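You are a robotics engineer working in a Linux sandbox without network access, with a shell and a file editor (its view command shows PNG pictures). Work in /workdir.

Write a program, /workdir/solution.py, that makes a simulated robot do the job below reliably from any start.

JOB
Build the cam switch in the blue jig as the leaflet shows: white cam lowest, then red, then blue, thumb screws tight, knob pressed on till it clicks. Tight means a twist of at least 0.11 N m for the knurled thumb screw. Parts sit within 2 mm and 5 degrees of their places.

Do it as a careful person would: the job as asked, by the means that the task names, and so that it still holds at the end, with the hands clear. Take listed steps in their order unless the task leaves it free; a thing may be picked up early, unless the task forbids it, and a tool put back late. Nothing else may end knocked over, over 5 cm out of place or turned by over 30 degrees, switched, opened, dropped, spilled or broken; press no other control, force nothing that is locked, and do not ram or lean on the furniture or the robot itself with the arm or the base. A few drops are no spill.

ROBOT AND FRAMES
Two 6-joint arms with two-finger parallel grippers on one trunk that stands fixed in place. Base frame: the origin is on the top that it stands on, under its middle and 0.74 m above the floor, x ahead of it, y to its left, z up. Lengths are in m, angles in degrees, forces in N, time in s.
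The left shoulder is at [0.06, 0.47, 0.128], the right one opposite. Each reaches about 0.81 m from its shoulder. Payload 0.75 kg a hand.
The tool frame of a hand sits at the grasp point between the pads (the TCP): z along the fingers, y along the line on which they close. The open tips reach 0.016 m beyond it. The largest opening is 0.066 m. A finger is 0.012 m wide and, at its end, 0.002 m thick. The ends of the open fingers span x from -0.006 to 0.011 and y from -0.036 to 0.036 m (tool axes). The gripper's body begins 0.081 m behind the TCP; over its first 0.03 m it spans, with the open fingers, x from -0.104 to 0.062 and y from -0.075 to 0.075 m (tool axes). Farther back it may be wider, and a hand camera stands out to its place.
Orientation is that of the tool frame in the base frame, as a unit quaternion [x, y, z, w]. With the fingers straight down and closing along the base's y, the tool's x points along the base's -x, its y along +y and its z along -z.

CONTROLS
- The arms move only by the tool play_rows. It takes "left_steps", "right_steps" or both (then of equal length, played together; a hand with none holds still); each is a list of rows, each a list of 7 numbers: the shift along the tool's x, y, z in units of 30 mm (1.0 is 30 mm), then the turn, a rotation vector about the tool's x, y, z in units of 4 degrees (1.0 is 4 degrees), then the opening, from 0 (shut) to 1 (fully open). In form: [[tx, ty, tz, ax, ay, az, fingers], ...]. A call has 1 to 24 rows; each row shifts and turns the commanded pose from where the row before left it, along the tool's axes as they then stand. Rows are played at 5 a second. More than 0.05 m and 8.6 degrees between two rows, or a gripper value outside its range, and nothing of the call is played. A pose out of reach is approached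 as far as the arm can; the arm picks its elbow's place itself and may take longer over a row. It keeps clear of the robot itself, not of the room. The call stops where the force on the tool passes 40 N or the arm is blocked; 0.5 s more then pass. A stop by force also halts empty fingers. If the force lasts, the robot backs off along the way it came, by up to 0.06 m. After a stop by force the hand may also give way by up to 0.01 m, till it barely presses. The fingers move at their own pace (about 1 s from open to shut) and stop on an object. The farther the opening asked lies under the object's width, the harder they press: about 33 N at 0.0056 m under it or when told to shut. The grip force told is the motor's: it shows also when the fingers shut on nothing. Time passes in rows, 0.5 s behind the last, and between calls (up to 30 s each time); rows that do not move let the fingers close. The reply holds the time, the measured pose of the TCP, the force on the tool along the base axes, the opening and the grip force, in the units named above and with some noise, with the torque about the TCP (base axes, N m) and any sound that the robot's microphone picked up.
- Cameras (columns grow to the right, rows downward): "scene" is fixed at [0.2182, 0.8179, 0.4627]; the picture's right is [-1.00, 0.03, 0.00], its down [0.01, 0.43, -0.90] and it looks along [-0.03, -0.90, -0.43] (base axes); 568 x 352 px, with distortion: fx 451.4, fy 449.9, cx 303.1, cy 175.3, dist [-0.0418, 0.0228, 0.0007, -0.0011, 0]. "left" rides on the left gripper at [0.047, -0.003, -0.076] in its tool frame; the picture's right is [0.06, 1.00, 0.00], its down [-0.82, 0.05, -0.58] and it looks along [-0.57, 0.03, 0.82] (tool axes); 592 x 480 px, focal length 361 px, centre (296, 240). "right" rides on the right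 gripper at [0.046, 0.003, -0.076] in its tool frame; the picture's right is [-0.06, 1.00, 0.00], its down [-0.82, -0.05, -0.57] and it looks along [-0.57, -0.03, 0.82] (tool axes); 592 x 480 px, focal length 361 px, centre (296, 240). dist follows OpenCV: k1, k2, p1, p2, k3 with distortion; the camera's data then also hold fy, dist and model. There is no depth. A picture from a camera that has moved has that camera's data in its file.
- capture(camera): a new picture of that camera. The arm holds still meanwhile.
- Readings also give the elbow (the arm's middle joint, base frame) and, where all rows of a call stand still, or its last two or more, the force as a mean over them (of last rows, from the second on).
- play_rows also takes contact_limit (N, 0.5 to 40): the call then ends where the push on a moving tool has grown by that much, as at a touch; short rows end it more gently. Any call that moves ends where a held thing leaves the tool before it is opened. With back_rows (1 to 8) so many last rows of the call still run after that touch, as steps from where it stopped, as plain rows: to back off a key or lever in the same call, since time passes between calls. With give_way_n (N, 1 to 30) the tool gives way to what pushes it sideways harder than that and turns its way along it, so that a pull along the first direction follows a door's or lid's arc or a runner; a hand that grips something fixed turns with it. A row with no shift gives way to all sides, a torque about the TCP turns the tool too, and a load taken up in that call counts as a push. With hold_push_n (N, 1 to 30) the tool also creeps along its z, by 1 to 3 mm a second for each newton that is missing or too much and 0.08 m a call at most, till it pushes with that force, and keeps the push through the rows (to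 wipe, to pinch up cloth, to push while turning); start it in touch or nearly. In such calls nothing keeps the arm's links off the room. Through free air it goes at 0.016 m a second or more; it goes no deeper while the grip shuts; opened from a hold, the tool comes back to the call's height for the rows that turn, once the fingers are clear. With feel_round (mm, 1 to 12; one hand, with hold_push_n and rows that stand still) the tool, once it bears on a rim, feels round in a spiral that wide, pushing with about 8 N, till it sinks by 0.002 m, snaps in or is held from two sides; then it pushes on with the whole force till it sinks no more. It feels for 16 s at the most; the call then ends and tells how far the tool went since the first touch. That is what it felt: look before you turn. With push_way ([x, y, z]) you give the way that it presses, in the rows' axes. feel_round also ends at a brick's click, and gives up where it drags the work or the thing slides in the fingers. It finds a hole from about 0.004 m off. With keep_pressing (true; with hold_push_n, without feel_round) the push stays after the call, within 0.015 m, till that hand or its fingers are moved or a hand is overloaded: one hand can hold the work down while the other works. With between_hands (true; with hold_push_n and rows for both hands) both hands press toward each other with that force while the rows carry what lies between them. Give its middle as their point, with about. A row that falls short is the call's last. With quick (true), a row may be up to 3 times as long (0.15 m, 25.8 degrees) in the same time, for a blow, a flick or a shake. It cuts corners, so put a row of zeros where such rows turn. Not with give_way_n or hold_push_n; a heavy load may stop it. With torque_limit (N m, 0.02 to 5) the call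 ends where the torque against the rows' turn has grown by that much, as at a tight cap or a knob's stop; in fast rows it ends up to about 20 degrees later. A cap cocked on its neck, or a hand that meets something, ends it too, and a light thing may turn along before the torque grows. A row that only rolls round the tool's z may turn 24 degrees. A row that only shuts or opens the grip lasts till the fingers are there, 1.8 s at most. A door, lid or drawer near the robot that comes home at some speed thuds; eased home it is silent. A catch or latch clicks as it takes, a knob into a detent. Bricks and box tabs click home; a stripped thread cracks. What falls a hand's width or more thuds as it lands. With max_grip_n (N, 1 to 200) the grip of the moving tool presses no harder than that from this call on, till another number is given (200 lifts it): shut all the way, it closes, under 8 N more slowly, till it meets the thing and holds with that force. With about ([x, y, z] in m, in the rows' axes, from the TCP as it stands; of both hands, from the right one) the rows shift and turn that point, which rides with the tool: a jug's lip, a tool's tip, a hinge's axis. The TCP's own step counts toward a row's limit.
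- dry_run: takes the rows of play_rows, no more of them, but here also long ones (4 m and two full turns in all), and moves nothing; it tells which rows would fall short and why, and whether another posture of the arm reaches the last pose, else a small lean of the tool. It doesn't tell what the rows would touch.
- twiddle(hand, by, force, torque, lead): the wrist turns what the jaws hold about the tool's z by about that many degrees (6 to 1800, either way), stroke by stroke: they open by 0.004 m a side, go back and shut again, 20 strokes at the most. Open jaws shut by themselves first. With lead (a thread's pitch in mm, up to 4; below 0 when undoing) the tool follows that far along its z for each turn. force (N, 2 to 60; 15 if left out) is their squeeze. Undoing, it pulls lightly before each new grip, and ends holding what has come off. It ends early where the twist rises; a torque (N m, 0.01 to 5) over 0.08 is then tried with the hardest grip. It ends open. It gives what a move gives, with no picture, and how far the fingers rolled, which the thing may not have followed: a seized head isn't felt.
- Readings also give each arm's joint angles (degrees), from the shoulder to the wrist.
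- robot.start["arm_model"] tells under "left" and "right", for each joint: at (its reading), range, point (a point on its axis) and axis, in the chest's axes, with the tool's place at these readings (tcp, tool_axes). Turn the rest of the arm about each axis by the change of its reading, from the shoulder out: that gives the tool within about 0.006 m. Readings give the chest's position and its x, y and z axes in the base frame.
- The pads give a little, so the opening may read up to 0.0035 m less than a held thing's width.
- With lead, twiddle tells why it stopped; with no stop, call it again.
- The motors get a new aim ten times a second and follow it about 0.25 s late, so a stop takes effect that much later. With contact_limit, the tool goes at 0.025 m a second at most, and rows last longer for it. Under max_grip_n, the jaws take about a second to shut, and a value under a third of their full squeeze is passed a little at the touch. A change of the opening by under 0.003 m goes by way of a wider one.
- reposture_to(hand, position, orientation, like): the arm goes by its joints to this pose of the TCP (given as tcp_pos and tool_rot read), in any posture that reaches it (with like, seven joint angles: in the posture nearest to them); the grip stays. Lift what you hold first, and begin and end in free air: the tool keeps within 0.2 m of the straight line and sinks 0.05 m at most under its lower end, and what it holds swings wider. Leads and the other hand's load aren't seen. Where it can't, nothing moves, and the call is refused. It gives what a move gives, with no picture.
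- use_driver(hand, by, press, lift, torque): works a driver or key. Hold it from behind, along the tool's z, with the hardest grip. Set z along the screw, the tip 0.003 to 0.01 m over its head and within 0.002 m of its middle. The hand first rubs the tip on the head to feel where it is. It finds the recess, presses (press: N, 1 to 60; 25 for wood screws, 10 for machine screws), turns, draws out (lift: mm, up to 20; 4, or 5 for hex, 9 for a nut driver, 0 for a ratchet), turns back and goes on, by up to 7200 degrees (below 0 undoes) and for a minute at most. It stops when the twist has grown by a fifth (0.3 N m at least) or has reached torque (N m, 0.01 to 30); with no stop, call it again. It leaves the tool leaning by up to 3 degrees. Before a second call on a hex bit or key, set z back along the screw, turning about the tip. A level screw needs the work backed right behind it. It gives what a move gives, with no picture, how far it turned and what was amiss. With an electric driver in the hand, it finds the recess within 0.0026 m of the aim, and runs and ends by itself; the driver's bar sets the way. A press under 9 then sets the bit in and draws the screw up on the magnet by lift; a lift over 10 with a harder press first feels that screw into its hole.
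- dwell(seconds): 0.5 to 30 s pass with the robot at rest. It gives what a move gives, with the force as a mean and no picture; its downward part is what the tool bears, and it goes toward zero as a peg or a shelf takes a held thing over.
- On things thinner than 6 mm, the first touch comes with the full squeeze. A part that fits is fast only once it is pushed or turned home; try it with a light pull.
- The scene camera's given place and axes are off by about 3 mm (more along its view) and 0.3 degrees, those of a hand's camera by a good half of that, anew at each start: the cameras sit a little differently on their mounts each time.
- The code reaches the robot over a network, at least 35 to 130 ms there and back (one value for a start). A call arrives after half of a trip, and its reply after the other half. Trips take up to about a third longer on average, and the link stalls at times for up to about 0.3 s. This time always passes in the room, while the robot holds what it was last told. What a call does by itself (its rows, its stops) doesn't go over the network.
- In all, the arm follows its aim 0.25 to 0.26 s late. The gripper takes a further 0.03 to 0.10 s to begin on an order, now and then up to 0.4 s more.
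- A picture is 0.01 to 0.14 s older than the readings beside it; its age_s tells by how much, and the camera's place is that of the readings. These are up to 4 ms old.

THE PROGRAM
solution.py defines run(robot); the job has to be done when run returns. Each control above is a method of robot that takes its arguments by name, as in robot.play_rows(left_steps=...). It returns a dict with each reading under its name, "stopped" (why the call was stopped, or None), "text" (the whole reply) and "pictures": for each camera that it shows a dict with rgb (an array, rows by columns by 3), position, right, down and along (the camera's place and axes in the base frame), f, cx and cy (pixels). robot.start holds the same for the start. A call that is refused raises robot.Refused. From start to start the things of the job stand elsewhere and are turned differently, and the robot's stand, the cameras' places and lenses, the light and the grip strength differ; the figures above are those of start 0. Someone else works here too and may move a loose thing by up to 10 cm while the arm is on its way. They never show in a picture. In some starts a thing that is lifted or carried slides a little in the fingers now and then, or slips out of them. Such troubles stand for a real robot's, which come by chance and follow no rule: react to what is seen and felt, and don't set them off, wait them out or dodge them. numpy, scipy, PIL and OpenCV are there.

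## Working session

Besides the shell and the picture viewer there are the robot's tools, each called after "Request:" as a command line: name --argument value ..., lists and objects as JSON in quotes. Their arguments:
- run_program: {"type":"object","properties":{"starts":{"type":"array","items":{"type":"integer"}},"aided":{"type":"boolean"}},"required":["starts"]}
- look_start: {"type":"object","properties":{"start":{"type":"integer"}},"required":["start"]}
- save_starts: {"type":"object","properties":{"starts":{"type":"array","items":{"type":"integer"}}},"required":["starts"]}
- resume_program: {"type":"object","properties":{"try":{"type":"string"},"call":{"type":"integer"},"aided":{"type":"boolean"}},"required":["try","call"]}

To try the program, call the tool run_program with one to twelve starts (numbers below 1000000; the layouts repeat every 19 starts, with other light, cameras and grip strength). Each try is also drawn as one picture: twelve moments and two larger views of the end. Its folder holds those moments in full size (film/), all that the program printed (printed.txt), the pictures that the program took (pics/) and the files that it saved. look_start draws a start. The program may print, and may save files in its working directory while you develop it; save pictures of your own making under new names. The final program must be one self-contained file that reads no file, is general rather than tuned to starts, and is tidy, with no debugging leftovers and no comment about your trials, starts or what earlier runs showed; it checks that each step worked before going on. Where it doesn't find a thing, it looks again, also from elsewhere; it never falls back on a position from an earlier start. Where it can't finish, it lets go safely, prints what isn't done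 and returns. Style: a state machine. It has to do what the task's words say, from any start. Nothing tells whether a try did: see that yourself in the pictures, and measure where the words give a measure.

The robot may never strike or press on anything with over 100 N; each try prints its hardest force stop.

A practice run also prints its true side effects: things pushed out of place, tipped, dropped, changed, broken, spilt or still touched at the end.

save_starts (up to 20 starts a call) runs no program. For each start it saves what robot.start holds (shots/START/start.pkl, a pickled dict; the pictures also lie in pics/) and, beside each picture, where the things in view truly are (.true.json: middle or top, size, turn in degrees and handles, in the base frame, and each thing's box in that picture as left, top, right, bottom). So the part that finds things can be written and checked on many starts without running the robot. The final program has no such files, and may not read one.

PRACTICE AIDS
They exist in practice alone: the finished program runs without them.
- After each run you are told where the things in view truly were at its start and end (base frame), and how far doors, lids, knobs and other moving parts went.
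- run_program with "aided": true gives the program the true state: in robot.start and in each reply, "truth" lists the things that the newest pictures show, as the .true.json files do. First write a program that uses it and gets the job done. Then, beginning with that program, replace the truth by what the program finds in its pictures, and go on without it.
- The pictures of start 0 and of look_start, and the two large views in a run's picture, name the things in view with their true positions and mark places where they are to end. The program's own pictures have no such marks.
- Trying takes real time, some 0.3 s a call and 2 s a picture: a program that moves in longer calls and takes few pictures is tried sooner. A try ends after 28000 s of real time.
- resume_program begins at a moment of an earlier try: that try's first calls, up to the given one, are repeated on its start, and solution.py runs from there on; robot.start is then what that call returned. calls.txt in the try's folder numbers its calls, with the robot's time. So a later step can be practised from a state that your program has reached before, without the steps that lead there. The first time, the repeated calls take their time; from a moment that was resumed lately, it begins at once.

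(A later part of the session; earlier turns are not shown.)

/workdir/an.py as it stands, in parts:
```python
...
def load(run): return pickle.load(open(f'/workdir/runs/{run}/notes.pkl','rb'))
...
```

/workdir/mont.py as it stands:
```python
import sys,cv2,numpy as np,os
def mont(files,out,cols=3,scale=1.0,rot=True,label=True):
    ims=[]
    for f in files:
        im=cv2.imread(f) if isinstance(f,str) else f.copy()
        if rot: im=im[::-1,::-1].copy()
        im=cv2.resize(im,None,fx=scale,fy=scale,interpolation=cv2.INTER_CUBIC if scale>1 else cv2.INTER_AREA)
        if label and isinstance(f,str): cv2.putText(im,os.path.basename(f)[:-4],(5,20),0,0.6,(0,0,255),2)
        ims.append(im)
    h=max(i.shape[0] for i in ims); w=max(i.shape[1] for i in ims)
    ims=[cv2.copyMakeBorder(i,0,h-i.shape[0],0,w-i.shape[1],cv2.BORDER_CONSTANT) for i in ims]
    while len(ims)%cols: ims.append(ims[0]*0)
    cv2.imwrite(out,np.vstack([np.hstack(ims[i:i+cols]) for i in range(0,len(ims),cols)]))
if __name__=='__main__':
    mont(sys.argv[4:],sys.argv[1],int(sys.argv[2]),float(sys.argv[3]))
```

```bash
cd /workdir && cat src/arm.py; cat src/parts.py
```

```text
# ---------------------------------------------------------------- moving an arm

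FULL_OPENING, TIP = 66.0, 17.0


class Link:
    """The robot, with its latest readings."""

    def __init__(self, robot):
        self.robot, self.reading, self.sounds = robot, robot.start, ''

    def call(self, name, **arguments):
        reply = getattr(self.robot, name)(**arguments)
        if 'left_tcp_pos' in reply:
            self.reading = reply
        self.sounds += str(reply.get('heard') or '')
        return reply


class Arm:
    """One arm, steered by its joints so that their friction can be allowed for."""
    SAG = np.radians([0, 0.55, 0.25, 0, 0, 0])
    STICK = np.radians([0.2, 0.6, 0.35, 0.2, 0.25, 0.25])

    def __init__(self, link, hand):
        self.link, self.hand, self.side = link, hand, 1 if hand == 'left' else -1
        self.model = ArmModel(self.side)
        self.lags = np.array([self.SAG - self.STICK, self.SAG + self.STICK])
        self.aim, self.sure_of_aim, self.grip = self.told_tool(), False, FULL_OPENING
        self.mount = self.measure_mount(Picture(link.reading['pictures'][hand]))

    def reading(self, name):
        return self.link.reading[f'{self.hand}_{name}']

    def told_tool(self):
        return pose(1000 * np.array(self.reading('tcp_pos')), Rotation.from_quat(self.reading('tool_rot')).as_matrix())

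    def opening(self):
        return 1000 * self.reading('gripper_width')

    def joints(self):
        """The joint readings, sharpened by the finer reading of the tool's pose."""
        signs = np.array([-self.side, 1, 1, -self.side, 1, -self.side])
        joints = np.radians(self.reading('joint angles'))[[0, 1, 3, 4, 5, 6]] * signs
        told = self.told_tool()
        tool, points, axes = links(self.model.shoulder, joints)
        rows = np.vstack([np.cross(axes, tool[:3, 3] - points).T / 0.06, axes.T / 8e-4, np.eye(6) / 7e-4])
        misses = np.r_[(told - tool)[:3, 3] / 0.06, vector_of(told[:3, :3] @ tool[:3, :3].T) / 8e-4, np.zeros(6)]
        return joints + np.linalg.lstsq(rows, misses, rcond=None)[0]

    def tool(self):
        return self.model.tool(self.joints())

    def measure_mount(self, picture):
        """The camera's pose in the tool's frame, from where the fingers show in its picture."""
        fingers, guess = [(Fingers(self.opening()), np.eye(4))], inverse(picture.told) @ self.told_tool()
        start = slide(picture, fingers, guess, 20)[1]
        fit = fit_edges(picture, fingers, guess, np.array([1.2, 1.2, 2.2, 0.002, 0.002, 0.002]), (), (12, 8, 4, 2), start)
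        note('mount', self.hand, fit.score, gap(guess, fit.place))  #dev
        return inverse(fit.place if fit.score > 0.6 else guess)

    def look(self):
        data = self.link.call('capture', camera=self.hand)['pictures'][self.hand]
        view = View(data, self.model, self.joints(), self.mount, self.opening())
        note_view(self, view)  #dev
        return view

    def regain_aim(self):
        """Makes the commanded pose known again, after a call that moved it by itself."""
        self.aim = self.told_tool()
        try:
            self.link.call('reposture_to', hand=self.hand, position=self.reading('tcp_pos'), orientation=self.reading('tool_rot'))
            self.sure_of_aim = True
        except self.link.robot.Refused:
            self.sure_of_aim = False

    def rows(self, aims):
        rows, last = [], self.aim
        for aim in aims:
            step = gap(last, aim)
            rows.append(np.r_[step[:3] / 30, np.degrees(step[3:]) / 4, self.grip / FULL_OPENING].round(7).tolist())
            last = aim
        return rows

    def aims(self, commands, pace):
        """Commanded poses through these joint angles, at most pace mm apart."""
        aims, last = [], self.aim
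        for command in commands:
            aim = links(self.model.shoulder, command)[0]
            step = gap(last, aim)
            count = int(max(np.linalg.norm(step[:3]) / pace, np.degrees(np.linalg.norm(step[3:])) / 8.3)) + 1
            aims += [nudged(last, step * k / count) for k in range(1, count)] + [aim]
            last = aim
        return aims

    def play(self, aims, **options):
        """Plays commanded poses; tells whether they were all reached."""
        for first in range(0, len(aims), 24):
            part = aims[first:first + 24]
            reply = self.link.call('play_rows', **{f'{self.hand}_steps': self.rows(part)}, **options)
            self.aim = part[-1]
            if reply['stopped'] or any('reach' in key for key in reply):
                note('stopped', reply['stopped'], [reply[key] for key in reply if 'reach' in key])  #dev
                self.aim, self.sure_of_aim = self.told_tool(), False
                return False
        return True

    def command_for(self, joints, way):
        """The command that leaves each joint at its angle, when it comes from that way or stands still."""
        return joints - np.where(way > 0, self.lags[0], np.where(way < 0, self.lags[1], self.lags.mean(0)))

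    def follow(self, path, pace=40, rest=0):
        """Runs through joint angles in free air, and notes how far the joints trailed."""
        commands, ways, last = [], np.zeros(6), self.joints()
        for joints in path:
            moved = np.abs(joints - last) > self.STICK / 3
            ways, last = np.where(moved, np.sign(joints - last), ways), np.where(moved, joints, last)
            commands.append(self.command_for(joints, ways))
        before = self.joints()
        aims = self.aims(commands, pace)
        if not self.play(aims + aims[-1:] * rest):
            return False
        joints = self.joints()
        note('lag', self.hand, before, path[-1], commands[-1], joints, ways)  #dev
        for k in np.flatnonzero((ways != 0) & (np.abs(joints - before) > 2 * self.STICK) & self.sure_of_aim):
            lag = self.lags[int(ways[k] < 0)]
            lag[k] += 0.2 * np.clip(joints[k] - commands[-1][k] - lag[k], -self.STICK[k], self.STICK[k])
        band = np.maximum(self.lags[1] - self.lags[0], self.STICK)
        self.lags = self.lags.mean(0) + np.outer((-0.5, 0.5), band)
        return True

    def line(self, goal, spacing=15):
        """Joint angles along the straight line to a pose, or None where it leaves the arm's reach."""
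        start = self.tool()
        step = gap(start, goal)
        count = int(np.linalg.norm(step[:3]) / spacing) + 1
        path = [self.model.joints(nudged(start, step * k / count)) for k in range(1, count + 1)]
        return None if any(joints is None for joints in path) else path

    def move(self, goal, pace=20, rest=0):
        path = self.line(goal, pace - 3)
        return path is not None and self.follow(path, pace, rest)

    def allows(self, path):
        """Asks the robot whether it would follow these joint angles without meeting itself."""
        some = path[:-2:len(path) // 22 + 1] + path[-2:]
        rows = self.rows([links(self.model.shoulder, joints - self.lags.mean(0))[0] for joints in some])
        try:
            return 'fall short' not in self.link.call('dry_run', **{f'{self.hand}_steps': rows})['text']
        except self.link.robot.Refused:
            return False

        self.grip = min(opening, FULL_OPENING)
        return self.play([self.aim])

    def roll(self, angle, pace, **options):
        """Turns the last joint alone to an angle, by at most pace degrees a row."""
        turn = angle - joints_for(self.model.shoulder, self.aim)[5]
        count = int(np.degrees(abs(turn)) / pace) + 1
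        return self.play([nudged(self.aim, [0, 0, 0, 0, 0, turn * k / count]) for k in range(1, count + 1)], **options)

    def free_roll(self):
        """The angles between which the last joint may turn where the hand stands."""
        joints, ends = self.joints(), []
        for way in (-1, 1):
            turn = 0.0
            while abs(turn) < 2.1 and abs(joints[5] + turn + 0.25 * way) < 2.85 and self.allows(
                    [joints + np.eye(6)[5] * (turn + 0.35 * way)]):
                turn += 0.25 * way
            ends.append(joints[5] + turn)
        return ends

    def lowered(self, joints, height, held=np.eye(4)):
        """The joint angles with the shoulder alone turned till the held thing is at this height."""
        joints = joints.copy()
        for _ in range(3):
            tool, points, axes = self.model.links(joints)
            point = (tool @ held)[:3, 3]
            joints[1] += (height - point[2]) / np.cross(axes[1], point - points[1])[2]
        return joints

    def slant(self, tool):
        """How far the tool moves across its fingers for each mm that the shoulder lowers it."""
        joints = self.model.joints(tool)
        if joints is None:
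            return 0.0
        _, points, axes = self.model.links(joints)
        way = np.cross(axes[1], tool[:3, 3] - points[1])
        return abs(way @ tool[:3, 1] / way[2])

    def poise(self, goal, held, height):
        """Takes the held thing to this height over its goal, on the arc that the shoulder sweeps."""
        joints = self.model.joints(goal @ inverse(held))
        return joints is not None and self.move(self.model.tool(self.lowered(joints, goal[2, 3] + height, held)), 10, 1)

    def miss(self, goal, held):
        """How the held thing would lie off its goal if the shoulder lowered it there, and how joints change that."""
        tool, points, axes = self.model.links(self.lowered(self.joints(), goal[2, 3], held))
        thing = tool @ held
        miss = np.r_[(goal - thing)[:3, 3], vector_of(goal[:3, :3] @ thing[:3, :3].T)]
        return miss, np.vstack([np.cross(axes, thing[:3, 3] - points).T, axes.T])

    def settle(self, goal, held=np.eye(4), over=0.0, within=0.5, turn=0.5, lean=0.8, tries=8):
        """Brings the held thing, at least so far over its goal, onto the arc that the shoulder lowers it on."""
        pushed = np.zeros(6)
        for attempt in range(tries + 1):
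            miss, jacobian = self.miss(goal, held)
            level = (self.tool() @ held)[2, 3]
            note('settle', self.hand, attempt, miss, level - goal[2, 3])  #dev
            off, leaning = np.linalg.norm(miss[:2]), np.degrees(np.linalg.norm(miss[3:5]))
            if level < goal[2, 3] + over:
                level = goal[2, 3] + over + 3
            elif off < within and np.degrees(abs(miss[5])) < turn and leaning < 1.3 * lean:
                return True
            if attempt == tries:
                return False
            change = np.zeros(6)
            change[[1, 3, 4, 5]] = np.linalg.solve(jacobian[np.ix_([0, 1, 2, 5], [1, 3, 4, 5])], miss[[0, 1, 2, 5]])
            if np.degrees(np.linalg.norm((miss - jacobian @ change)[3:5])) > lean:
                change = np.linalg.solve(jacobian, miss)
            needed = np.abs(change) * np.linalg.norm(jacobian[:3], axis=0) > 0.55 * within
            needed[1], needed[5] = False, np.degrees(abs(change[5])) > 0.7 * turn
            joints, ways = self.joints(), np.sign(change) * needed
            target = self.lowered(joints + change * needed, level, held)
            target[1], ways[1] = (target[1], np.sign(target[1] - joints[1])) if abs(target[1] - joints[1]) > 0.004 else (joints[1], 0)
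            extra = (np.maximum(pushed * ways, 0) + 0.0008) * ways
            command = self.command_for(target, ways) + extra
            if not self.play(self.aims([command], 10)):
                return False
            note('step', self.hand, joints, target, command, self.joints(), ways)  #dev
            left = target - self.joints()
            stuck = left * ways > 0.5 * np.abs(target - joints)
            pushed = np.clip(extra + 0.25 * left, -0.012, 0.012) * stuck

    def sink(self, start, height, held=np.eye(4), arc=6, pace=4, up=Z):
        """Lowers the held thing from these angles to a height: by the shoulder for arc mm, then in a straight line."""
        level = (self.model.tool(start) @ held)[2, 3]
        bent = self.lowered(start, max(height, level - arc), held)
        tool = self.model.tool(bent)
        joints = self.model.joints(pose(up * (height - (tool @ held)[2, 3])) @ tool)
        ways = np.sign(joints - bent) * (np.abs(joints - bent) > self.STICK / 2)
        ways[1] = 1
        commands = [self.command_for(joints, ways)]
        if (self.tool() @ held)[2, 3] > level - arc + 2 > height + 2:
            commands.insert(0, self.command_for(bent, np.eye(6)[1]))
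        done = self.play(self.aims(commands, pace))
        note('sink', self.hand, height, (self.tool() @ held)[:3, 3], self.reading('wrist_force'))  #dev
        return done

# ---------------------------------------------------------------- the parts (mm; z from the underside)

SIDES = (1, -1)
CORNERS = [(a, b) for a in SIDES for b in SIDES]


def slab(top, bottom=0.0):
    """A square layer of the switch with its two screw holes."""
    body = Block(box(29, 29, 3.1), [(bottom, 0.6), (bottom + 0.6, 0), (top - 0.5, 0), (top, 0.5)], faint=(0,))
    return [body] + [Block(oval(3.15), [(bottom, 0), (top - 1, 0), (top, -1)], (21 * s, 21 * s), hole=True, faint=(0,))
                     for s in SIDES]


def pins(top):
    return [Block(oval(3.75), [(top, 0), (top + 2.9, 0), (top + 5, 1.55)], (21 * s, -21 * s)) for s in SIDES]


def well(radius, top):
    return [Block(oval(radius), [(3, 0), (top - 0.6, 0), (top, -0.6)], hole=True),
            Block(oval(7.85), [(0, 0), (3, 0)], hole=True, faint=(0,))]


def tang(top):
    return Block(box(6, 3.5), [(top - 10.2, 0), (top - 2, 0), (top, 1.2)])


def mark(outline, height, at=(0, 0)):
    return Block(outline, [(height, 0)], at)


def cam(turn):
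    return [Block(oval(12.1, 9.9, turn), [(0, 0), (14, 0)]), tang(25)]


def star_outline():
    angles = np.arange(16) * np.pi / 8
    return np.c_[np.cos(angles), np.sin(angles)] * np.tile([13.75, 11.25], 8)[:, None]


SHAPES = {name: Shape(blocks) for name, blocks in {
    'jig': [Block(box(64.1, 42.05, 5), [(0, 0.6), (0.6, 0), (16, 0)], faint=(0,)),
            Block(box(50, 39, 6), [(16, 0), (22, 0)]),
            Block(box(40.45, 29.45, (0, 0, 9.3, 0)), [(16, 0), (20.5, 0), (22, -1.5)], hole=True)]
    + [Block(oval(4.4), [(16, 0), (17.5, 0)], (57.1 * a, 30.1 * b)) for a, b in CORNERS]
    + [mark(oval(2.05), 22, (45.7 * a, 18.1 * b)) for a, b in CORNERS],
    'foot': [Block(box(40, 29, (1.5, 1.5, 9.1, 1.5)), [(0, 1), (1.2, 0), (6.7, 0)], faint=(0,)),
             Block(box(29, 29, 3.1), [(6.7, 0), (17.5, 0), (18, 0.5)]), mark(oval(10.1), 18), tang(28.3)]
    + slab(18, 6.7)[1:] + pins(18) + [mark(oval(2.75), 8, (34.6 * s, 0)) for s in SIDES],
    'deck': slab(18) + pins(18) + well(12.95, 18)
    + [Block(box(5.3, 12.3), [(3.2, 0), (17.2, 0), (18, -0.8)], (21 * s, 0), hole=True) for s in SIDES],
    'housing': slab(14) + pins(14) + well(15, 14) + [mark(box(0.65, 11), 14, (17.7 * s, 0)) for s in SIDES],
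    'plate': slab(9) + [Block(oval(7.5), [(0, 0), (9, 0)], hole=True)]
    + [Block(oval(2.6), [(9, 0), (12.3, 0), (13.8, 1.3)], (14 * s, 0)) for s in SIDES],
    'bridge': [Block(box(5.05, 12.05), [(0, 0), (12, 0)])]
    + [mark(box(3.7, 11.6), 12.6)] + [mark(oval(2), 13.6, (0, 8.15 * s)) for s in SIDES],
    'white cam': cam(0),
    'red cam': cam(60),
    'blue cam': cam(120),
    'star wheel': [Block(star_outline(), [(0, 0), (10.1, 0)], core=Block(oval(11.25), [(0, 0), (10.1, 0)])),
                   Block(oval(6.95), [(10.1, 0), (28.4, 0), (29.2, 0.8)]), tang(39.2)],
    'dial ring': [Block(oval(20.5), [(0, 0.6), (0.6, 0), (8.8, 0)], faint=(0,)),
                  Block(oval(7.7), [(0, 0), (8.8, 0)], hole=True)]
    + [mark(box(2.7, 0.6), 8.8, (16.25 * s, 0)) for s in SIDES]
    + [mark(oval(radius), 8.8, (0, 16 * s)) for s in SIDES for radius in (1.8, 2.7)],
    'knob': [Block(oval(12.4), [(0, 0), (11, 0)]), Block(box(6.2, 20, 3.6), [(11.8, 0), (26.2, 0), (27, 0.8)]),
             mark(box(1, 18.6), 27)],
    'holder': [Block(box(40.2, 31, 3), [(0, 0), (2, 0)], faint=(0,)), Block(box(40.1, 17.9, 4), [(2, 0), (45, 0)])]
    + [mark(oval(3.5), 45, (24 * s, 0)) for s in SIDES] + [mark(oval(3.75), 2.5, (0, 24.5 * s)) for s in SIDES],
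    'screw': [Block(oval(2.3), [(0, 0), (86, 0)]), mark(oval(2.35), 14), Block(oval(7.6), [(86, 0), (101.8, 0)])],
    'screw head': [Block(oval(7.5), [(86.4, 0), (101.6, 0)])],
}.items()}


class Fingers:
    """The outline of both fingers in the tool's frame, as the hand's camera sees it."""
    OUTLINE = np.array([(-22.9, 5.85, -42.1), (-1.74, 0, 16.4), (7.97, 0.55, 17.9), (13.54, 15.1, -11.8)])

    def __init__(self, opening):
        self.lines = np.array([(self.OUTLINE + (0, opening / 2, 0)) * (1, s, 1) for s in SIDES])
        pieces = [(a, b, int(np.linalg.norm(b - a))) for line in self.lines for a, b in zip(line, line[1:])]
        self.points = np.vstack([np.linspace(a, b, 2 * n + 1)[1::2] for a, b, n in pieces])
        self.tangents = np.vstack([np.tile(unit(b - a), (n, 1)) for a, b, n in pieces])
        self.weights = np.ones(len(self.points))

    def facing(self, eye):
        return np.arange(len(self.points))

    def mask(self, picture, place):
        """Marks the pixels that the fingers cover."""
        covered = np.zeros(picture.free.shape, np.uint8)
        for (root, heel, tip, back), side in zip(self.lines, SIDES):
            root, knee = root + (root - heel) * 0.15, back + (back - tip) * 0.68
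            corners = [root, heel, tip, knee, knee + (0, 90 * side, 0), root + (0, 130 * side, 0)]
            cv2.fillPoly(covered, [np.round(picture.project(carry(place, corners))).astype(np.int32)], 1)
        picture.free = cv2.dilate(covered, np.ones((7, 7), np.uint8)) == 0
```

```bash
cd /workdir && export OMP_NUM_THREADS=1; cat rs.py | head -40; python rs.py 027 51 | cut -c1-200 | head -50; head -5 runs/027_start51/calls.txt | cut -c1-250
```

```text
"""rs.py RUN [starts]: short account of each recovery"""
from an import *
from dd import TN
for r in sorted(glob.glob(f'runs/{sys.argv[1]}_start*/notes.pkl'),key=lambda r:int(r.split('start')[1].split('/')[0])):
    r=r.split('/')[1]
    if sys.argv[2:] and r.split('start')[1] not in sys.argv[2:]: continue
    N,C=load(r); line=None
    for n in N:
        w,a=n[3],n[4:]
        if w=='DROP':
            if line: print(line)
            line=f'{r[9:]} {a[0]} c{n[2]}:'; k0=n[1]
        elif line is None: continue
        elif w=='RESULT' or n[1]!=k0: print(line,'=>',a[1] if w=='RESULT' else 'built'); line=None
        elif w=='state' and n[0] in('seek','let_go','set_down','give_up','bring','mend','insert','check'): line+=' '+n[0]
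        elif w=='agreed': line+=f' A#{n[2]}'+('-' if a[2] is None else f'({a[1]:.0f} t{tip_of(a[2]):.0f} {a[2][0,3]:.0f},{a[2][1,3]:.0f})')
        elif w=='plan': pk=a[3]@a[4]; line+=f' P(c{a[0]:.0f} {a[1][0]} t{tip_of(a[3]):.0f} {a[3][0,3]:.0f},{a[3][1,3]:.0f} tilt{np.degrees(np.arcsin(pk[2,0])):.0f} w{a[5]:.0f})'
        elif w=='grip': line+=f' g{a[0]:.1f}'
        elif w=='stopped': line+=f' STOP#{n[2]}{str(a[0])[:30]}'
        elif w=='fit' and a[0] in('placed','held'): line+=f' {a[0][0]}#{a[1]}:{a[4]:.2f}'
    if line: print(line)
51 bridge c509: mend seek A#523(5 t178 140,-109) P(c54 r t178 140,-109 tilt35 w10) p#528:0.83 p#530:0.76 g8.8 set_down seek A#557(8 t88 122,-111) P(c11 r t88 122,-111 tilt35 w10) p#562:0.78 p#564:0.77
51 screw c926: mend seek A#945- A#954(9 t93 254,30) seek A#966- A#972- A#981- A#990- A#1002- A#1011(8 t93 243,44) P(c65 l t93 243,44 tilt-0 w53) p#1112:0.29 P(c65 l t93 243,44 tilt-15 w53) p#1116:0.35
1 1.1 s reposture_to
2 3.1 s play_rows
3 3.9 s reposture_to
4 6.1 s play_rows
5 7.0 s play_rows
```

```bash
cd /workdir && export OMP_NUM_THREADS=1; cat > _q.py <<'E'
import pickle,glob,numpy as np
for d in sorted(glob.glob('runs/02[567]_start*')):
    try: N,C=pickle.load(open(d+'/notes.pkl','rb'))
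    except Exception as e: continue
    out=[]
    for i,n in enumerate(N):
        if n[3]=='agreed' and n[6] is not None:
            nxt=[m for m in N[i:] if m[0]=='approach' and m[3]=='fit' and m[4]=='placed'][:1]
            out.append(f"{n[4][:5]}:{n[5]:.0f}/{nxt[0][8]:.2f}" if nxt else f"{n[4][:5]}:{n[5]:.0f}/-")
    print(d[5:],' '.join(out))
E
python _q.py
```

```text
025_start0 
025_start1 
025_start10 
025_start12 
025_start14 
025_start16 
025_start18 
025_start3 
025_start4 
025_start5 
025_start7 
025_start9 
026_start0 bridg:7/0.77 white:14/0.77 screw:11/0.69
026_start1 bridg:4/0.76 blue :14/0.76 screw:14/-
026_start10 screw:7/0.59 screw:6/0.56 screw:4/0.46
026_start11 red c:13/0.77 screw:17/0.56 screw:13/0.74
026_start12 bridg:6/0.70 red c:16/0.70 screw:10/0.70 screw:13/0.79
026_start14 screw:9/0.51 screw:10/0.77
026_start16 bridg:7/0.93 housi:43/0.72 screw:9/-
026_start2 bridg:4/0.66 blue :14/0.66 blue :15/0.74 screw:14/0.61 screw:15/0.66
026_start3 screw:13/0.65
026_start4 knob:22/0.83 knob:22/0.77
026_start5 bridg:5/0.81 plate:34/0.81 screw:15/0.49 screw:13/0.72
026_start7 bridg:10/0.85 deck:28/0.75 screw:6/0.76 screw:7/0.61 screw:17/0.80 screw:16/-
027_start19 screw:10/0.66
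027_start22 bridg:4/0.76 screw:15/0.59 screw:11/0.67
027_start28 screw:16/0.69
027_start29 screw:7/0.44 screw:14/0.54 screw:6/0.05 screw:5/0.12 screw:6/0.39 screw:8/0.00
027_start31 bridg:7/0.87 screw:12/0.49 screw:9/0.76
027_start33 screw:13/- screw:12/- screw:13/-
027_start37 deck:41/0.79 bridg:11/0.73 screw:9/0.50 screw:16/0.74
027_start39 screw:8/0.62 screw:9/0.54
027_start40 screw:8/0.78
027_start43 screw:14/0.73 knob:21/0.78 knob:19/0.76
027_start45 screw:7/0.69
027_start51 bridg:5/0.83 bridg:8/0.78 screw:9/0.29 screw:8/0.29 screw:8/0.51
```

```bash
cd /workdir && export OMP_NUM_THREADS=1; cat > _q.py <<'E'
import pickle,glob,numpy as np
N,C=pickle.load(open('runs/027_start51/notes.pkl','rb'))
g=[n for n in N if n[3]=='grip'][-1]; print(g[:6])
for k in range(g[2]-2,g[2]+8):
    c=C[k]; r=c[2] or {}
    h='left' if 'left_steps' in c[1] else 'right'
    print(k+1,c[0],r.get(h+'_tcp_pos'),r.get(h+'_wrist_force'),r.get(h+'_gripper_width'),str(r.get('stopped'))[:90])
# normal lifts: rise achieved
for d in sorted(glob.glob('runs/02[367]_start*')):
    N,C=pickle.load(open(d+'/notes.pkl','rb')); out=[]
    for n in N:
        if n[0]=='lift' and n[3]=='state':
            c=C[n[2]]; h='left' if 'left_steps' in c[1] else 'right'
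            if c[2]: out.append(1000*(c[2][h+'_tcp_pos'][2]-C[n[2]-1][2][h+'_tcp_pos'][2]))
    print(d[5:],np.round(sorted(out)[:3]),end='; ')
E
python _q.py; python an.py 027_start37 17-17 | cut -c1-160 | head -70
```

```text
('grasp', 17, 1220, 'grip', 29.4, 32.8)
1219 play_rows [0.2378, -0.0477, 0.0203] [-6.1, -10.7, 12.5] 0.0653 None
1220 play_rows [0.2476, -0.0464, 0.0204] [3.5, 0.4, 8.9] 0.0294 None
1221 play_rows [0.2473, -0.0467, 0.0212] [4.7, 6.1, 6.1] 0.0294 stopped in row 5 (right hand): the force on the tool passed its limit at 63 N (the reading
1222 reposture_to [0.2475, -0.0466, 0.0212] [-0.9, -0.9, 8.5] 0.0294 None
1223 dry_run None None None None
1224 dry_run None None None None
1225 play_rows [0.2473, -0.0468, 0.0212] [3.7, 6.0, 5.6] 0.0294 stopped in row 3 (right hand): the force on the tool passed its limit at 50 N (the reading
1226 reposture_to [0.2473, -0.0468, 0.0211] [-0.6, -0.9, 7.7] 0.0294 None
1227 dry_run None None None None
1228 dry_run None None None None
023_start38 [18. 19. 19.]; 
[17 choose t1327 c895]
[17 reach_head t1327 c895] extra  extra  #902stack 0.73/1898 s0.4@16 sink148.9>148.3F4 sink143.9>140.7F-1 sink140.4>138.2F2
[17 run_down t1337 c922] stroke 32.8 0.3 242.6 [ 1.1 -1.  -2.5] 14.3 0.1  0 242.6 stroke 32.7 0.3 242.9 [ 0.9 -0.6 -2.9] 14.5 0.0  0 485.5 stroke 32.8 0.3 243.1
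[17 leave_head t1420 c967]
[17 choose t1426 c972] cost 106.4 right screw at [ 244. -171.] tilt 0 w15.6 o27.6
[17 approach t1426 c974] #977screw 0.78/54[-0.2 -2.9  0.1 -0.  -0.  -0. ]
[17 grasp t1430 c977] s1.5@18 s0.8 s0.8@18 sink110.3>107.7F-2 grip 14.4 32.8 [ 1.3  0.9  2.5 -0.1 -0.5 -0.9]
[17 lift t1444 c982] #984held 0.74/121[-0.6  0.3 -0.3  0.2  0.3 -0. ]
[17 bring t1447 c984] DROP screw table [  90.7 -186.    10.8]
[17 mend t1458 c989]
[17 choose t1465 c995]
[17 seek t1465 c995] agreed screw 8.7 [[   0.6    0.6    0.5   84.2]
 [   0.3    0.4   -0.9 -174.6]
 [  -0.8    0.7    0.1    2.1]
 [   0.     0.     0.     1. ]]
[17 choose t1492 c1005] cost 19.7 right screw at [  84. -175.] tilt 43 w15.6 o27.157856037739965
[17 approach t1492 c1007] #1010placed 0.50/160[ 4.2  1.9 -2.2 -1.   0.2 -0. ]
[17 grasp t1515 c1010] #1012placed 0.72/155[ 0.3  0.6  0.7  0.2 -0.2 -0. ] s3.7@9 s4.1 s1.7 s1.8 s3.9 s3.9@9
[17 let_go t1523 c1016]
[17 choose t1526 c1018] cost 44.9 right screw at [  87. -171.] tilt 43 w15.6 o27.155666976680216
[17 approach t1526 c1020] #1023placed 0.62/159[ 2.1  3.5  1.2  1.7 -1.6  0. ]
[17 grasp t1528 c1023] #1025placed 0.67/155[ 0.1  0.4  0.9  0.3  0.1 -0. ] s3.0@9 s3.4 s1.7 s0.9 s0.9@11 sink20.8>20.2F5 grip 14.3 33.0 [-1.2  0.3 -3.1  1.3 -0.
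[17 lift t1538 c1030] #1032held 0.87/109[-0.4  1.5 -0.4  0.9  0.2 -0.3]
[17 bring t1540 c1032] #1036held 0.78/110[-0.2  0.  -0.  -0.1  0.1  0.1] #1036stack 0.77/703
[17 align t1550 c1037] #1038held 0.81/108[-0.  -0.   0.1 -0.1 -0.   0. ] #1038stack 0.73/740 s5.9@6 s5.9@6 s2.8 s4.4 s3.8 s2.7 s3.5 s2.2 s2.3 s3.3 #1047held 0.7
[17 mend t1588 c1082] doubt 0.8 0.8 [-1.7  1.   2.2  0.   0.   0. ] #1085held 0.81/112[-1.7  1.   2.3  0.3  0.8  0.1]
[17 bring t1590 c1085] #1088held 0.80/111[ 0.2 -0.   0.1 -0.  -0.1 -0. ] #1088stack 0.76/752
[17 align t1596 c1089] #1090held 0.79/112[ 0.1  0.1 -0.   0.  -0.  -0.1] #1090stack 0.73/681 s2.7@6 s2.7@6 s2.9 s3.4 s3.0 s4.4 s2.8 s2.5 s3.3 s2.5 #1099held 0.8
[17 mend t1636 c1134] #1137held 0.83/112[ 0.2 -0.1 -0.7 -0.   0.   0. ]
[17 bring t1638 c1137] #1140held 0.83/112[ 0.1 -0.   0.1 -0.  -0.1 -0. ] #1140stack 0.75/754
[17 align t1643 c1141] #1142held 0.83/111[ 0.  -0.1  0.1 -0.  -0.   0. ] #1142stack 0.75/713 s5.0@9 s5.0@9 s3.9 s2.4 s4.0 s2.8 s3.1 s2.5 s2.8 s1.4 #1151held 0.7
[17 mend t1683 c1186] #1189held 0.84/111[ 0.  -0.1  0.1 -0.1 -0.   0. ]
[17 bring t1686 c1189] #1192held 0.81/112[ 0.2  0.   0.1  0.  -0.1 -0.1] #1192stack 0.73/728
[17 align t1690 c1193] #1194held 0.80/111[-0.   0.   0.   0.1  0.  -0. ] #1194stack 0.74/701 s3.4@6 s3.4@6 s2.4 s4.2 s2.8 s2.3 s3.8 s3.1 s1.9 s3.7 #1203held 0.7
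[17 mend t1730 c1238] #1241held 0.79/110[-0.   0.1  0.4  0.  -0.1 -0. ]
[17 bring t1732 c1241] #1244held 0.82/112[ 0.2 -0.   0.1 -0.  -0.1 -0. ] #1244stack 0.73/787
[17 align t1737 c1245] #1246held 0.83/111[-0.  -0.1  0.  -0.   0.1  0. ] #1246stack 0.74/658 s3.9@7 s3.9@7 s1.7 s3.8 s3.2 s3.5 s4.3 s3.1 s4.4 s2.7 #1255held 0.7
[17 mend t1776 c1290] #1293held 0.82/112[ 0.2 -0.1 -0.4  0.  -0.1 -0. ]
[17 bring t1778 c1293] #1296held 0.82/112[ 0.  -0.1  0.1 -0.1  0.   0. ] #1296stack 0.74/782
[17 align t1783 c1297] #1298held 0.83/110[-0.1 -0.1  0.1 -0.1  0.1  0.1] #1298stack 0.75/709 s5.7@7 s5.7@7 s4.4 s2.9 s4.4 s3.5 s2.6 s5.0 s2.2 s3.0 #1307held 0.8
[17 mend t1823 c1342] #1345held 0.82/111[-0.2 -0.1  0.1 -0.1  0.2  0.1]
[17 bring t1825 c1345] #1348held 0.80/111[ 0.1  0.1  0.   0.  -0.1 -0. ] #1348stack 0.75/797
[17 align t1830 c1349] #1350held 0.83/111[ 0.2  0.   0.1  0.  -0.1 -0. ] #1350stack 0.74/664 s2.6@8 s2.6@8 s2.3 s3.5 s3.7 s3.1 s3.7 s3.1 s3.5 s3.1 #1359held 0.8
[17 mend t1870 c1394] #1397held 0.81/112[ 0.2 -0.1 -0.2 -0.  -0.1 -0.1]
[17 bring t1872 c1397] #1400held 0.81/110[ 0.1  0.1  0.1  0.1 -0.1 -0.1] #1400stack 0.73/725
[17 align t1876 c1401] #1402held 0.78/111[ 0. -0.  0.  0. -0. -0.] #1402stack 0.74/662 s3.8@10 s3.8@10 s1.9 s1.7 s1.3 s1.3 s0.7 s1.9 s2.5 s1.4 #1411held 0.76/11
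[17 mend t1915 c1446] #1449held 0.82/111[ 0.2  0.1  0.   0.1 -0.2 -0.1]
[17 bring t1917 c1449] #1452held 0.83/111[ 0.1  0.   0.1  0.  -0.  -0. ] #1452stack 0.75/802
[17 align t1922 c1453] #1454held 0.80/110[-0.1 -0.   0.  -0.   0.1  0. ] #1454stack 0.76/680 s2.9@10 s2.9@10 s1.1 s3.1 s1.5 s2.0 s2.8 s1.6 s2.6 s1.2 #1463held 0
[17 mend t1960 c1498] #1501held 0.83/113[-0.2  0.2 -0.1  0.1  0.2 -0. ]
[17 bring t1962 c1501] #1504held 0.85/112[ 0.1 -0.1  0.1 -0.  -0.1 -0. ] #1504stack 0.74/812
[17 align t1968 c1505] #1506held 0.77/111[ 0.  -0.2  0.2 -0.1 -0.   0. ] #1506stack 0.75/671 s1.9@10 s1.9@10 s1.9 s2.3 s2.7 s0.9 s3.7 s2.1 s1.2 s2.8 #1515held 0
[17 insert t2007 c1550] sink108.9>109.6F-3 sink104.2>108.9F6 inserted 82.9 9
[17 mend t2012 c1553] #1556held 0.83/114[ 0.  -0.3  0.2 -0.2 -0.   0. ]
[17 bring t2014 c1556] #1559held 0.82/111[ 0.   0.1 -0.1  0.1 -0.  -0. ] #1559stack 0.74/803
[17 align t2019 c1560] #1561held 0.80/111[-0.   0.1 -0.   0.1  0.  -0. ] #1561stack 0.76/706 s3.2@12 s3.2@12 s1.8 s3.4 s1.9 s3.5 s1.6 s1.7 s1.8 s4.0 #1570held 0
[17 insert t2058 c1605] sink109.0>112.1F1 sink104.2>109.3F6 inserted 83.3 9
[17 mend t2063 c1608] #1611held 0.78/114[-0.8  0.8 -0.8  0.6  0.5 -0.1]
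[17 bring t2065 c1611] doubt 0.8 0.8 [ 2.  -1.3  0.8 -0.  -0.  -0. ] #1614held 0.84/109[ 2.  -1.3  0.8 -0.9 -1.2 -0.1] #1614stack 0.75/810
[17 align t2070 c1615] #1616held 0.78/109[-0.1  0.  -0.1  0.   0.1  0. ] #1616stack 0.73/666 s3.1@14 s3.1@14 s2.5 s1.4 s2.2 s2.4 s2.4 s1.6 s1.5 s2.6 #1625held 0
[17 insert t2109 c1660] sink109.2>111.4F0 sink104.5>109.3F5 inserted 83.0 9
[17 mend t2115 c1663]
[17 set_down t2118 c1665] sink35.0>36.4F4 sink28.0>28.4F4 sink23.0>24.2F5 sink19.0>20.2F4
[17 choose t2146 c1678]
[17 seek t2146 c1678] agreed screw 16.5 [[  0.7   0.7   0.  118.5]
 [ -0.    0.1  -1.  261. ]
 [ -0.7   0.7   0.1  -0.1]
 [  0.    0.    0.    1. ]]
[17 choose t2177 c1691] cost 25.3 right screw at [118. 261.] tilt 45 w15.6 o27.183875011371974Traceback (most recent call last):
  File "/workdir/_q.py", line 10, in <module>
    N,C=pickle.load(open(d+'/notes.pkl','rb')); out=[]
                    ~~~~^^^^^^^^^^^^^^^^^^^^^
FileNotFoundError: [Errno 2] No such file or directory: 'runs/023_start41/notes.pkl'
```

```bash
cd /workdir && export OMP_NUM_THREADS=1; cat > _q.py <<'E'
import pickle,glob,numpy as np
np.set_printoptions(precision=2,suppress=True,linewidth=200)
N,C=pickle.load(open('runs/027_start37/notes.pkl','rb'))
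for n in N:
    if 1090<=n[2]<=1099 or 1142<=n[2]<=1150:
        if n[3]=='settle': print('miss',n[6][:2],np.degrees(n[6][3:]))
        if n[3]=='step': j,t,c,a,w=n[5:]; print('   want',np.degrees(t-j),'got',np.degrees(a-j))
print(np.degrees(a))
E
python _q.py
```

```text
miss [2.66 0.48] [-0.22 -0.21 -0.01]
miss [2.66 0.48] [-0.22 -0.21 -0.01]
   want [ 0.    0.    0.   -0.66  0.    0.  ] got [ 0.23 -0.03  0.34 -0.5  -0.28  0.32]
miss [ 2.85 -0.26] [-0.42  0.17 -0.31]
   want [-0.5   0.33 -0.62  0.37  0.31 -0.68] got [-0.27 -0.04  0.12  0.61 -0.32 -0.29]
miss [3.42 0.14] [-0.55 -0.44 -0.35]
   want [ 0.    0.    0.   -0.81  0.22  0.48] got [ 0.23  0.01  0.43 -0.6   0.02  1.01]
miss [2.93 0.45] [-0.96 -0.05  0.04]
   want [-0.45  0.   -1.17  0.37  0.61 -1.4 ] got [-0.11 -0.01  0.02  0.5   0.19 -0.59]
miss [3.51 2.68] [-0.55 -0.38 -0.03]
   want [-0.34  0.   -1.19 -0.13  0.42 -0.81] got [-0.21 -0.   -0.44  0.06  0.13 -0.48]
miss [1.94 2.  ] [-0.27 -0.31 -0.07]
   want [ 0.   -0.28  0.   -0.6  -0.22  0.46] got [ 0.1  -0.43  0.53 -0.47 -0.93  0.84]
miss [ 2.29 -1.06] [-1.21 -0.21 -0.3 ]
   want [-0.23  0.85 -1.29  0.29  1.22 -1.18] got [ 0.01  0.28 -0.28  0.41  0.55 -0.69]
miss [3.05 1.16] [-0.54 -0.36 -0.34]
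   want [-0.23  0.28 -1.01 -0.14  0.67 -0.48] got [-0.04  0.04 -0.31 -0.04  0.16 -0.31]
miss [2.37 0.73] [-0.3  -0.22 -0.41]
miss [2.21 0.78] [-0.22 -0.13 -0.01]
miss [2.21 0.78] [-0.22 -0.13 -0.01]
miss [ 5.01 -0.29] [ 0.03 -0.31 -0.01]
miss [ 5.01 -0.29] [ 0.03 -0.31 -0.01]
   want [-0.51  0.    0.33 -0.34 -0.45  0.  ] got [-0.19 -0.01  0.5  -0.1  -0.62  0.32]
miss [ 3.81 -0.78] [-0.44 -0.39 -0.03]
   want [ 0.    0.26  0.   -0.83  0.3   0.  ] got [ 0.27  0.    0.39 -1.02 -0.08  0.7 ]
miss [ 1.99 -1.28] [-0.64  0.48 -0.05]
   want [-0.58  0.   -0.56  0.78  0.24 -1.19] got [-0.19 -0.05  0.11  0.9   0.04 -0.5 ]
miss [3.8  1.12] [-0.45 -0.31 -0.02]
   want [ 0.    0.    0.   -0.97  0.    0.  ] got [ 0.27 -0.01  0.38 -0.97 -0.4   0.63]
miss [ 2.68 -0.79] [-0.82  0.46 -0.31]
   want [-0.66  0.49 -1.04  0.85  0.58 -1.32] got [-0.26  0.01  0.16  0.62 -0.13 -0.52]
miss [2.99 0.93] [-0.66 -0.07 -0.39]
   want [-0.4   0.   -1.2   0.22  0.72 -0.79] got [-0.27  0.   -0.74  0.5   0.42 -0.7 ]
miss [2.39 0.78] [-0.21 -0.35 -0.23]
   want [ 0.    0.    0.   -0.61  0.    0.44] got [ 0.12 -0.04  0.28 -0.32 -0.31  0.9 ]
miss [ 2.72 -0.75] [-0.88 -0.28  0.01]
   want [ 0.    0.    0.   -0.58  0.24  0.  ] got [ 0.14  0.03  0.49 -0.65 -0.11  0.68]
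miss [ 1.35 -0.32] [-1.14  0.21  0.15]
[ 94.51  10.21  90.72 -42.71  71.6  -87.3 ]
```

```bash
cd /workdir && export OMP_NUM_THREADS=1; cat > _q.py <<'E'
import pickle,glob,numpy as np,collections
np.set_printoptions(precision=2,suppress=True,linewidth=200)
rise=[]
for f in sorted(glob.glob('runs/02[237]_start*/notes.pkl')):
    N,C=pickle.load(open(f,'rb')); st=[n for n in N if n[3]=='state']; out=[]
    for a,b in zip(st,st[1:]):
        if a[0]=='align' and (b[0]=='mend' or b[2]-a[2]>35): out.append(f'{a[1]}{b[0][0]}')
        if a[0]=='grasp' and b[0]=='let_go': out.append(f'{a[1]}L')
        if a[0]=='insert' and b[0]!='release' and b[0]!='press': out.append(f'{a[1]}X')
        if a[0]=='lift':
            c=C[a[2]]; h='left' if 'left_steps' in c[1] else 'right'
            if c[2]: rise.append(1000*(c[2][h+'_tcp_pos'][2]-C[a[2]-1][2][h+'_tcp_pos'][2]))
    print(f[5:-10],dict(collections.Counter(out)))
print(np.round(sorted(rise)[:20]),len(rise))
E
python _q.py; ls -d runs/023*
```

```text
022_start20 {'11X': 1}
022_start21 {}
022_start23 {}
022_start24 {}
022_start25 {}
022_start26 {'2L': 1}
022_start27 {'16L': 1, '17i': 1}
022_start30 {'14L': 1}
022_start32 {}
022_start34 {}
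022_start35 {}
022_start36 {}
023_start38 {'0X': 1}
023_start42 {'4X': 1}
023_start44 {'10L': 1, '16L': 1}
023_start46 {'16L': 1}
023_start47 {'17X': 1}
023_start49 {}
023_start50 {}
023_start52 {}
023_start53 {'17i': 1}
023_start54 {}
023_start55 {}
027_start19 {}
027_start22 {}
027_start28 {'2L': 1, '17i': 1}
027_start29 {'17L': 1}
027_start31 {}
027_start33 {}
027_start37 {'3X': 1, '11i': 1, '17L': 1, '17m': 9, '17i': 3, '17X': 4, '18X': 7}
027_start39 {'15i': 1, '17L': 1}
027_start40 {'15L': 1}
027_start43 {'7L': 1, '10X': 1}
027_start45 {'1i': 1}
027_start51 {'3X': 2, '14i': 1}
[ 1. 12. 12. 12. 13. 13. 14. 14. 14. 15. 15. 15. 15. 15. 15. 15. 15. 15. 15. 16.] 720
runs/023_start38
runs/023_start41
runs/023_start42
runs/023_start44
runs/023_start46
runs/023_start47
runs/023_start49
runs/023_start50
runs/023_start52
runs/023_start53
runs/023_start54
runs/023_start55
```

```bash
cd /workdir && export OMP_NUM_THREADS=1; ls runs/023_start41; cat runs/023_start41/printed.txt | tail -5; tail -3 runs/023_start41/calls.txt; python an.py 027_start37 18-18 | cut -c1-230
```

```text
calls.txt
film.png
printed.txt
solution.py
49 82.8 s play_rows
50 83.0 s dry_run
51 88.3 s play_rows
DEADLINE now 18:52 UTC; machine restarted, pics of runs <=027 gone

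[18 choose t2306 c1784]
[18 reach_head t2306 c1784] #1790stack 0.68/1123 s0.4@22 sink147.6>149.6F1 sink142.6>143.0F-2 sink139.1>138.5F-2
[18 run_down t2322 c1811] stroke 32.7 0.3 257.4 [-0.  -0.5  0.1] 14.3 0.0  1 257.4 stroke 33.0 0.3 257.5 [ 0.3 -1.1  0.1] 14.6 0.0  1 514.9 stroke 33.2 0.3 256.9 [ 0.4 -0.9  0.6] 14.5 0.0  1 771.7 stroke 32.6 0.3 257.2 [ 0.9 -0.9 
[18 tighten t2406 c1856] stroke 33.1 0.3 59.2 [ 1.3 -0.8  1.7] 14.4 0.1  1 2168.4 stroke 33.3 0.3 59.5 [-0.4 -0.8  1.4] 14.6 0.1  1 2227.9 stroke 32.9 0.3 59.3 [ 1.  -0.6  1.8] 14.1 0.1  1 2287.1 stroke 32.7 0.3 59.1 [ 1.6 -0.3  1
[18 tighten t2477 c1910]
[18 leave_head t2481 c1914]
[18 choose t2487 c1919]
[18 reach_head t2487 c1919] #1924stack 0.70/1075 s2.8@25 s0.2 sink147.7>148.8F-2 sink142.7>143.4F-2 sink139.2>142.3F2
[18 run_down t2497 c1946]
[18 tighten t2497 c1946] stroke 33.7 0.3 58.6 [2.  1.3 1.7] 14.1 0.1  1 2659.4 stroke 33.3 0.3 58.4 [0.8 0.1 1.4] 14.3 0.2  1 2717.8 stroke 33.3 0.3 58.7 [0.6 0.  2.3] 14.4 0.2  1 2776.5 stopped stopped in row 9 (right hand): the 
[18 choose t2549 c1984]
[18 reach_head t2549 c1984] #1989stack 0.71/1999 s1.1@25 s0.7 sink148.5>149.7F-1 sink143.5>144.8F-1 sink140.0>141.9F1
[18 run_down t2562 c2010]
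[18 tighten t2562 c2010] stroke 33.0 0.3 59.2 [0.6 1.8 0.8] 14.4 0.1  0 2168.5 stroke 32.9 0.3 58.0 [1.4 1.6 1. ] 14.3 0.2  0 2226.4 stroke 32.6 0.3 58.0 [0.7 0.8 1.6] 14.1 0.2  0 2284.4 stroke 33.1 0.3 57.7 [0.8 0.2 2. ] 14.2 0.3
[18 choose t2645 c2073]
[18 reach_head t2645 c2073] #2078stack 0.70/1120 s2.0@23 s0.1 sink148.0>148.9F0 sink143.0>143.2F-3 sink139.5>141.6F3
[18 run_down t2657 c2100]
[18 tighten t2657 c2100] stroke 32.8 0.3 58.2 [ 0.6 -0.   0.2] 14.5 0.2  1 2904.2 stroke 33.0 0.3 58.2 [0.8 0.6 0.7] 14.6 0.2  1 2962.4 stroke 32.7 0.3 58.4 [0.5 0.5 1.4] 14.5 0.2  1 3020.7 stopped stopped in row 8 (right hand): t
[18 choose t2709 c2138] cost 104.7 right dial ring at [ 172. -354.] tilt 0 w41 o53.0
[18 approach t2709 c2161]
[18 grasp t2720 c2164] s2.1@13 s0.7 s1.5 s1.0 s1.0@21 sink17.7>20.1F5 sink15.3>17.8F5 grip 40.0 32.9 [-0.2  2.1 -0.2 -0.4 -0.8  1.1]
[18 lift t2735 c2172] #2174held 0.61/182[-0.3  0.  -0.1 -0.1 -0.2 -1.7]
[18 bring t2736 c2174] #2177held 0.68/182[-0.1 -0.   0.1  0.  -0.1 -0.3] #2177stack 0.73/805
[18 align t2744 c2178] #2179held 0.68/182[-0.1 -0.1  0.1 -0.  -0.1 -0.2] #2179stack 0.69/798 s0.4@9 s0.4@9
[18 insert t2744 c2179] sink127.4>126.2F-1 sink122.7>122.3F5 sink118.0>117.3F4 sink108.6>115.5F17 inserted 4.4 0
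[18 align t2754 c2185] #2186held 0.68/181[-0.1 -0.1 -0.  -0.   0.1 -0.1] #2186stack 0.67/797 s0.5@8 s0.5@8
[18 insert t2754 c2186] sink127.7>126.6F-0 sink123.0>122.5F4 sink118.3>118.1F4 sink108.9>115.8F16 inserted 4.4 0
[18 align t2763 c2192] #2193held 0.67/182[-0.1 -0.   0.   0.   0.1 -0.2] #2193stack 0.68/794 s1.3@9 s1.3@9 s0.6 s0.9 s0.4 #2197held 0.69/182[-0.1 -0.   0.   0.   0.1 -0.4] #2197stack 0.67/800 s0.3@11 s0.3@11
[18 insert t2767 c2197] sink127.6>126.5F-1 sink122.9>121.4F4 sink118.2>117.5F5 sink108.8>115.0F16 inserted 3.6 0
[18 align t2776 c2203] #2204held 0.65/181[-0.1 -0.  -0.1 -0.   0.5 -0.1] #2204stack 0.69/803 s0.6@9 s0.6@9
[18 insert t2776 c2204] sink127.5>125.7F-2 sink122.8>120.4F0 sink118.1>116.9F4 sink108.7>115.3F17 inserted 4.1 0
[18 align t2786 c2210] #2211held 0.68/181[-0.1 -0.1  0.3 -0.  -0.1 -0.3] #2211stack 0.69/797 s1.8@10 s1.8@10 s1.4 s1.1 s1.3 s1.0 s0.3 #2217held 0.69/181[-0.1 -0.1  0.3 -0.  -0.1 -0.3] #2217stack 0.71/804 s0.3@13 s0.3@13
[18 insert t2791 c2217] sink127.5>127.2F1 sink122.8>120.8F4 sink118.1>116.5F4 sink108.7>115.3F17 inserted 4.1 0
[18 align t2801 c2223] #2224held 0.67/180[-0.1 -0.1  0.3 -0.  -0.1 -0. ] #2224stack 0.70/803 s1.1@10 s1.1@10 s1.0 s0.2 #2227held 0.69/180[-0.2 -0.1  0.4  0.  -0.1 -0.1] #2227stack 0.70/780 s0.7@12 s0.7@12 s0.2 #2229held 0.69/180[-
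[18 insert t2806 c2229] sink127.7>127.0F1 sink123.0>121.2F4 sink118.3>117.0F4 sink108.9>115.2F15 inserted 3.7 0
[18 align t2816 c2235] #2236held 0.68/180[-0.2 -0.1  0.3 -0.  -0.   0.1] #2236stack 0.68/795 s0.8@9 s0.8@9 s0.4 #2238held 0.69/180[-0.2 -0.1  0.3 -0.   0.   0.1] #2238stack 0.71/806 s0.3@9 s0.3@9
[18 insert t2818 c2238] sink127.6>127.1F1 sink122.9>121.0F4 sink118.2>116.2F5 sink108.8>115.1F18 inserted 3.7 0
[18 mend t2826 c2243]
[18 set_down t2828 c2245] sink33.7>33.9F4 sink26.7>26.3F4 sink21.7>22.2F4 sink17.7>17.9F8
[18 choose t2846 c2257] cost 102.9 right dial ring at [  95. -155.] tilt 0 w41 o53.0
[18 approach t2846 c2259]
[18 choose t2848 c2262] cost 103.0 right dial ring at [  94. -153.] tilt 0 w41 o53.0
[18 approach t2848 c2264]
[18 grasp t2854 c2267] s1.0@12 s1.0@12 sink18.2>18.9F2 grip 38.9 33.3 [-0.9  0.1 -0.7  0.1  0.  -0.2]
[18 lift t2863 c2271] #2273held 0.83/182[ 0.6  0.2  1.5  0.  -0.1 -0.2]
[18 bring t2864 c2273] #2276held 0.87/182[-0.  -0.   0.1  0.   0.  -0. ] #2276stack 0.74/820
[18 align t2871 c2277] #2278held 0.86/182[-0.  -0.   0.1 -0.   0.  -0. ] #2278stack 0.72/791 s0.3@8 s0.3@8
[18 insert t2871 c2278] sink127.5>124.4F-3 sink122.8>120.5F4 sink118.1>116.9F4 sink108.7>110.9F14 inserted -0.3 0
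[18 release t2877 c2282]
[18 check t2883 c2287] #2288stack 0.74/1805 #2288placed 0.92/190[ 0.2  0.3 -0.3  0.2  0.6  0.4]
```

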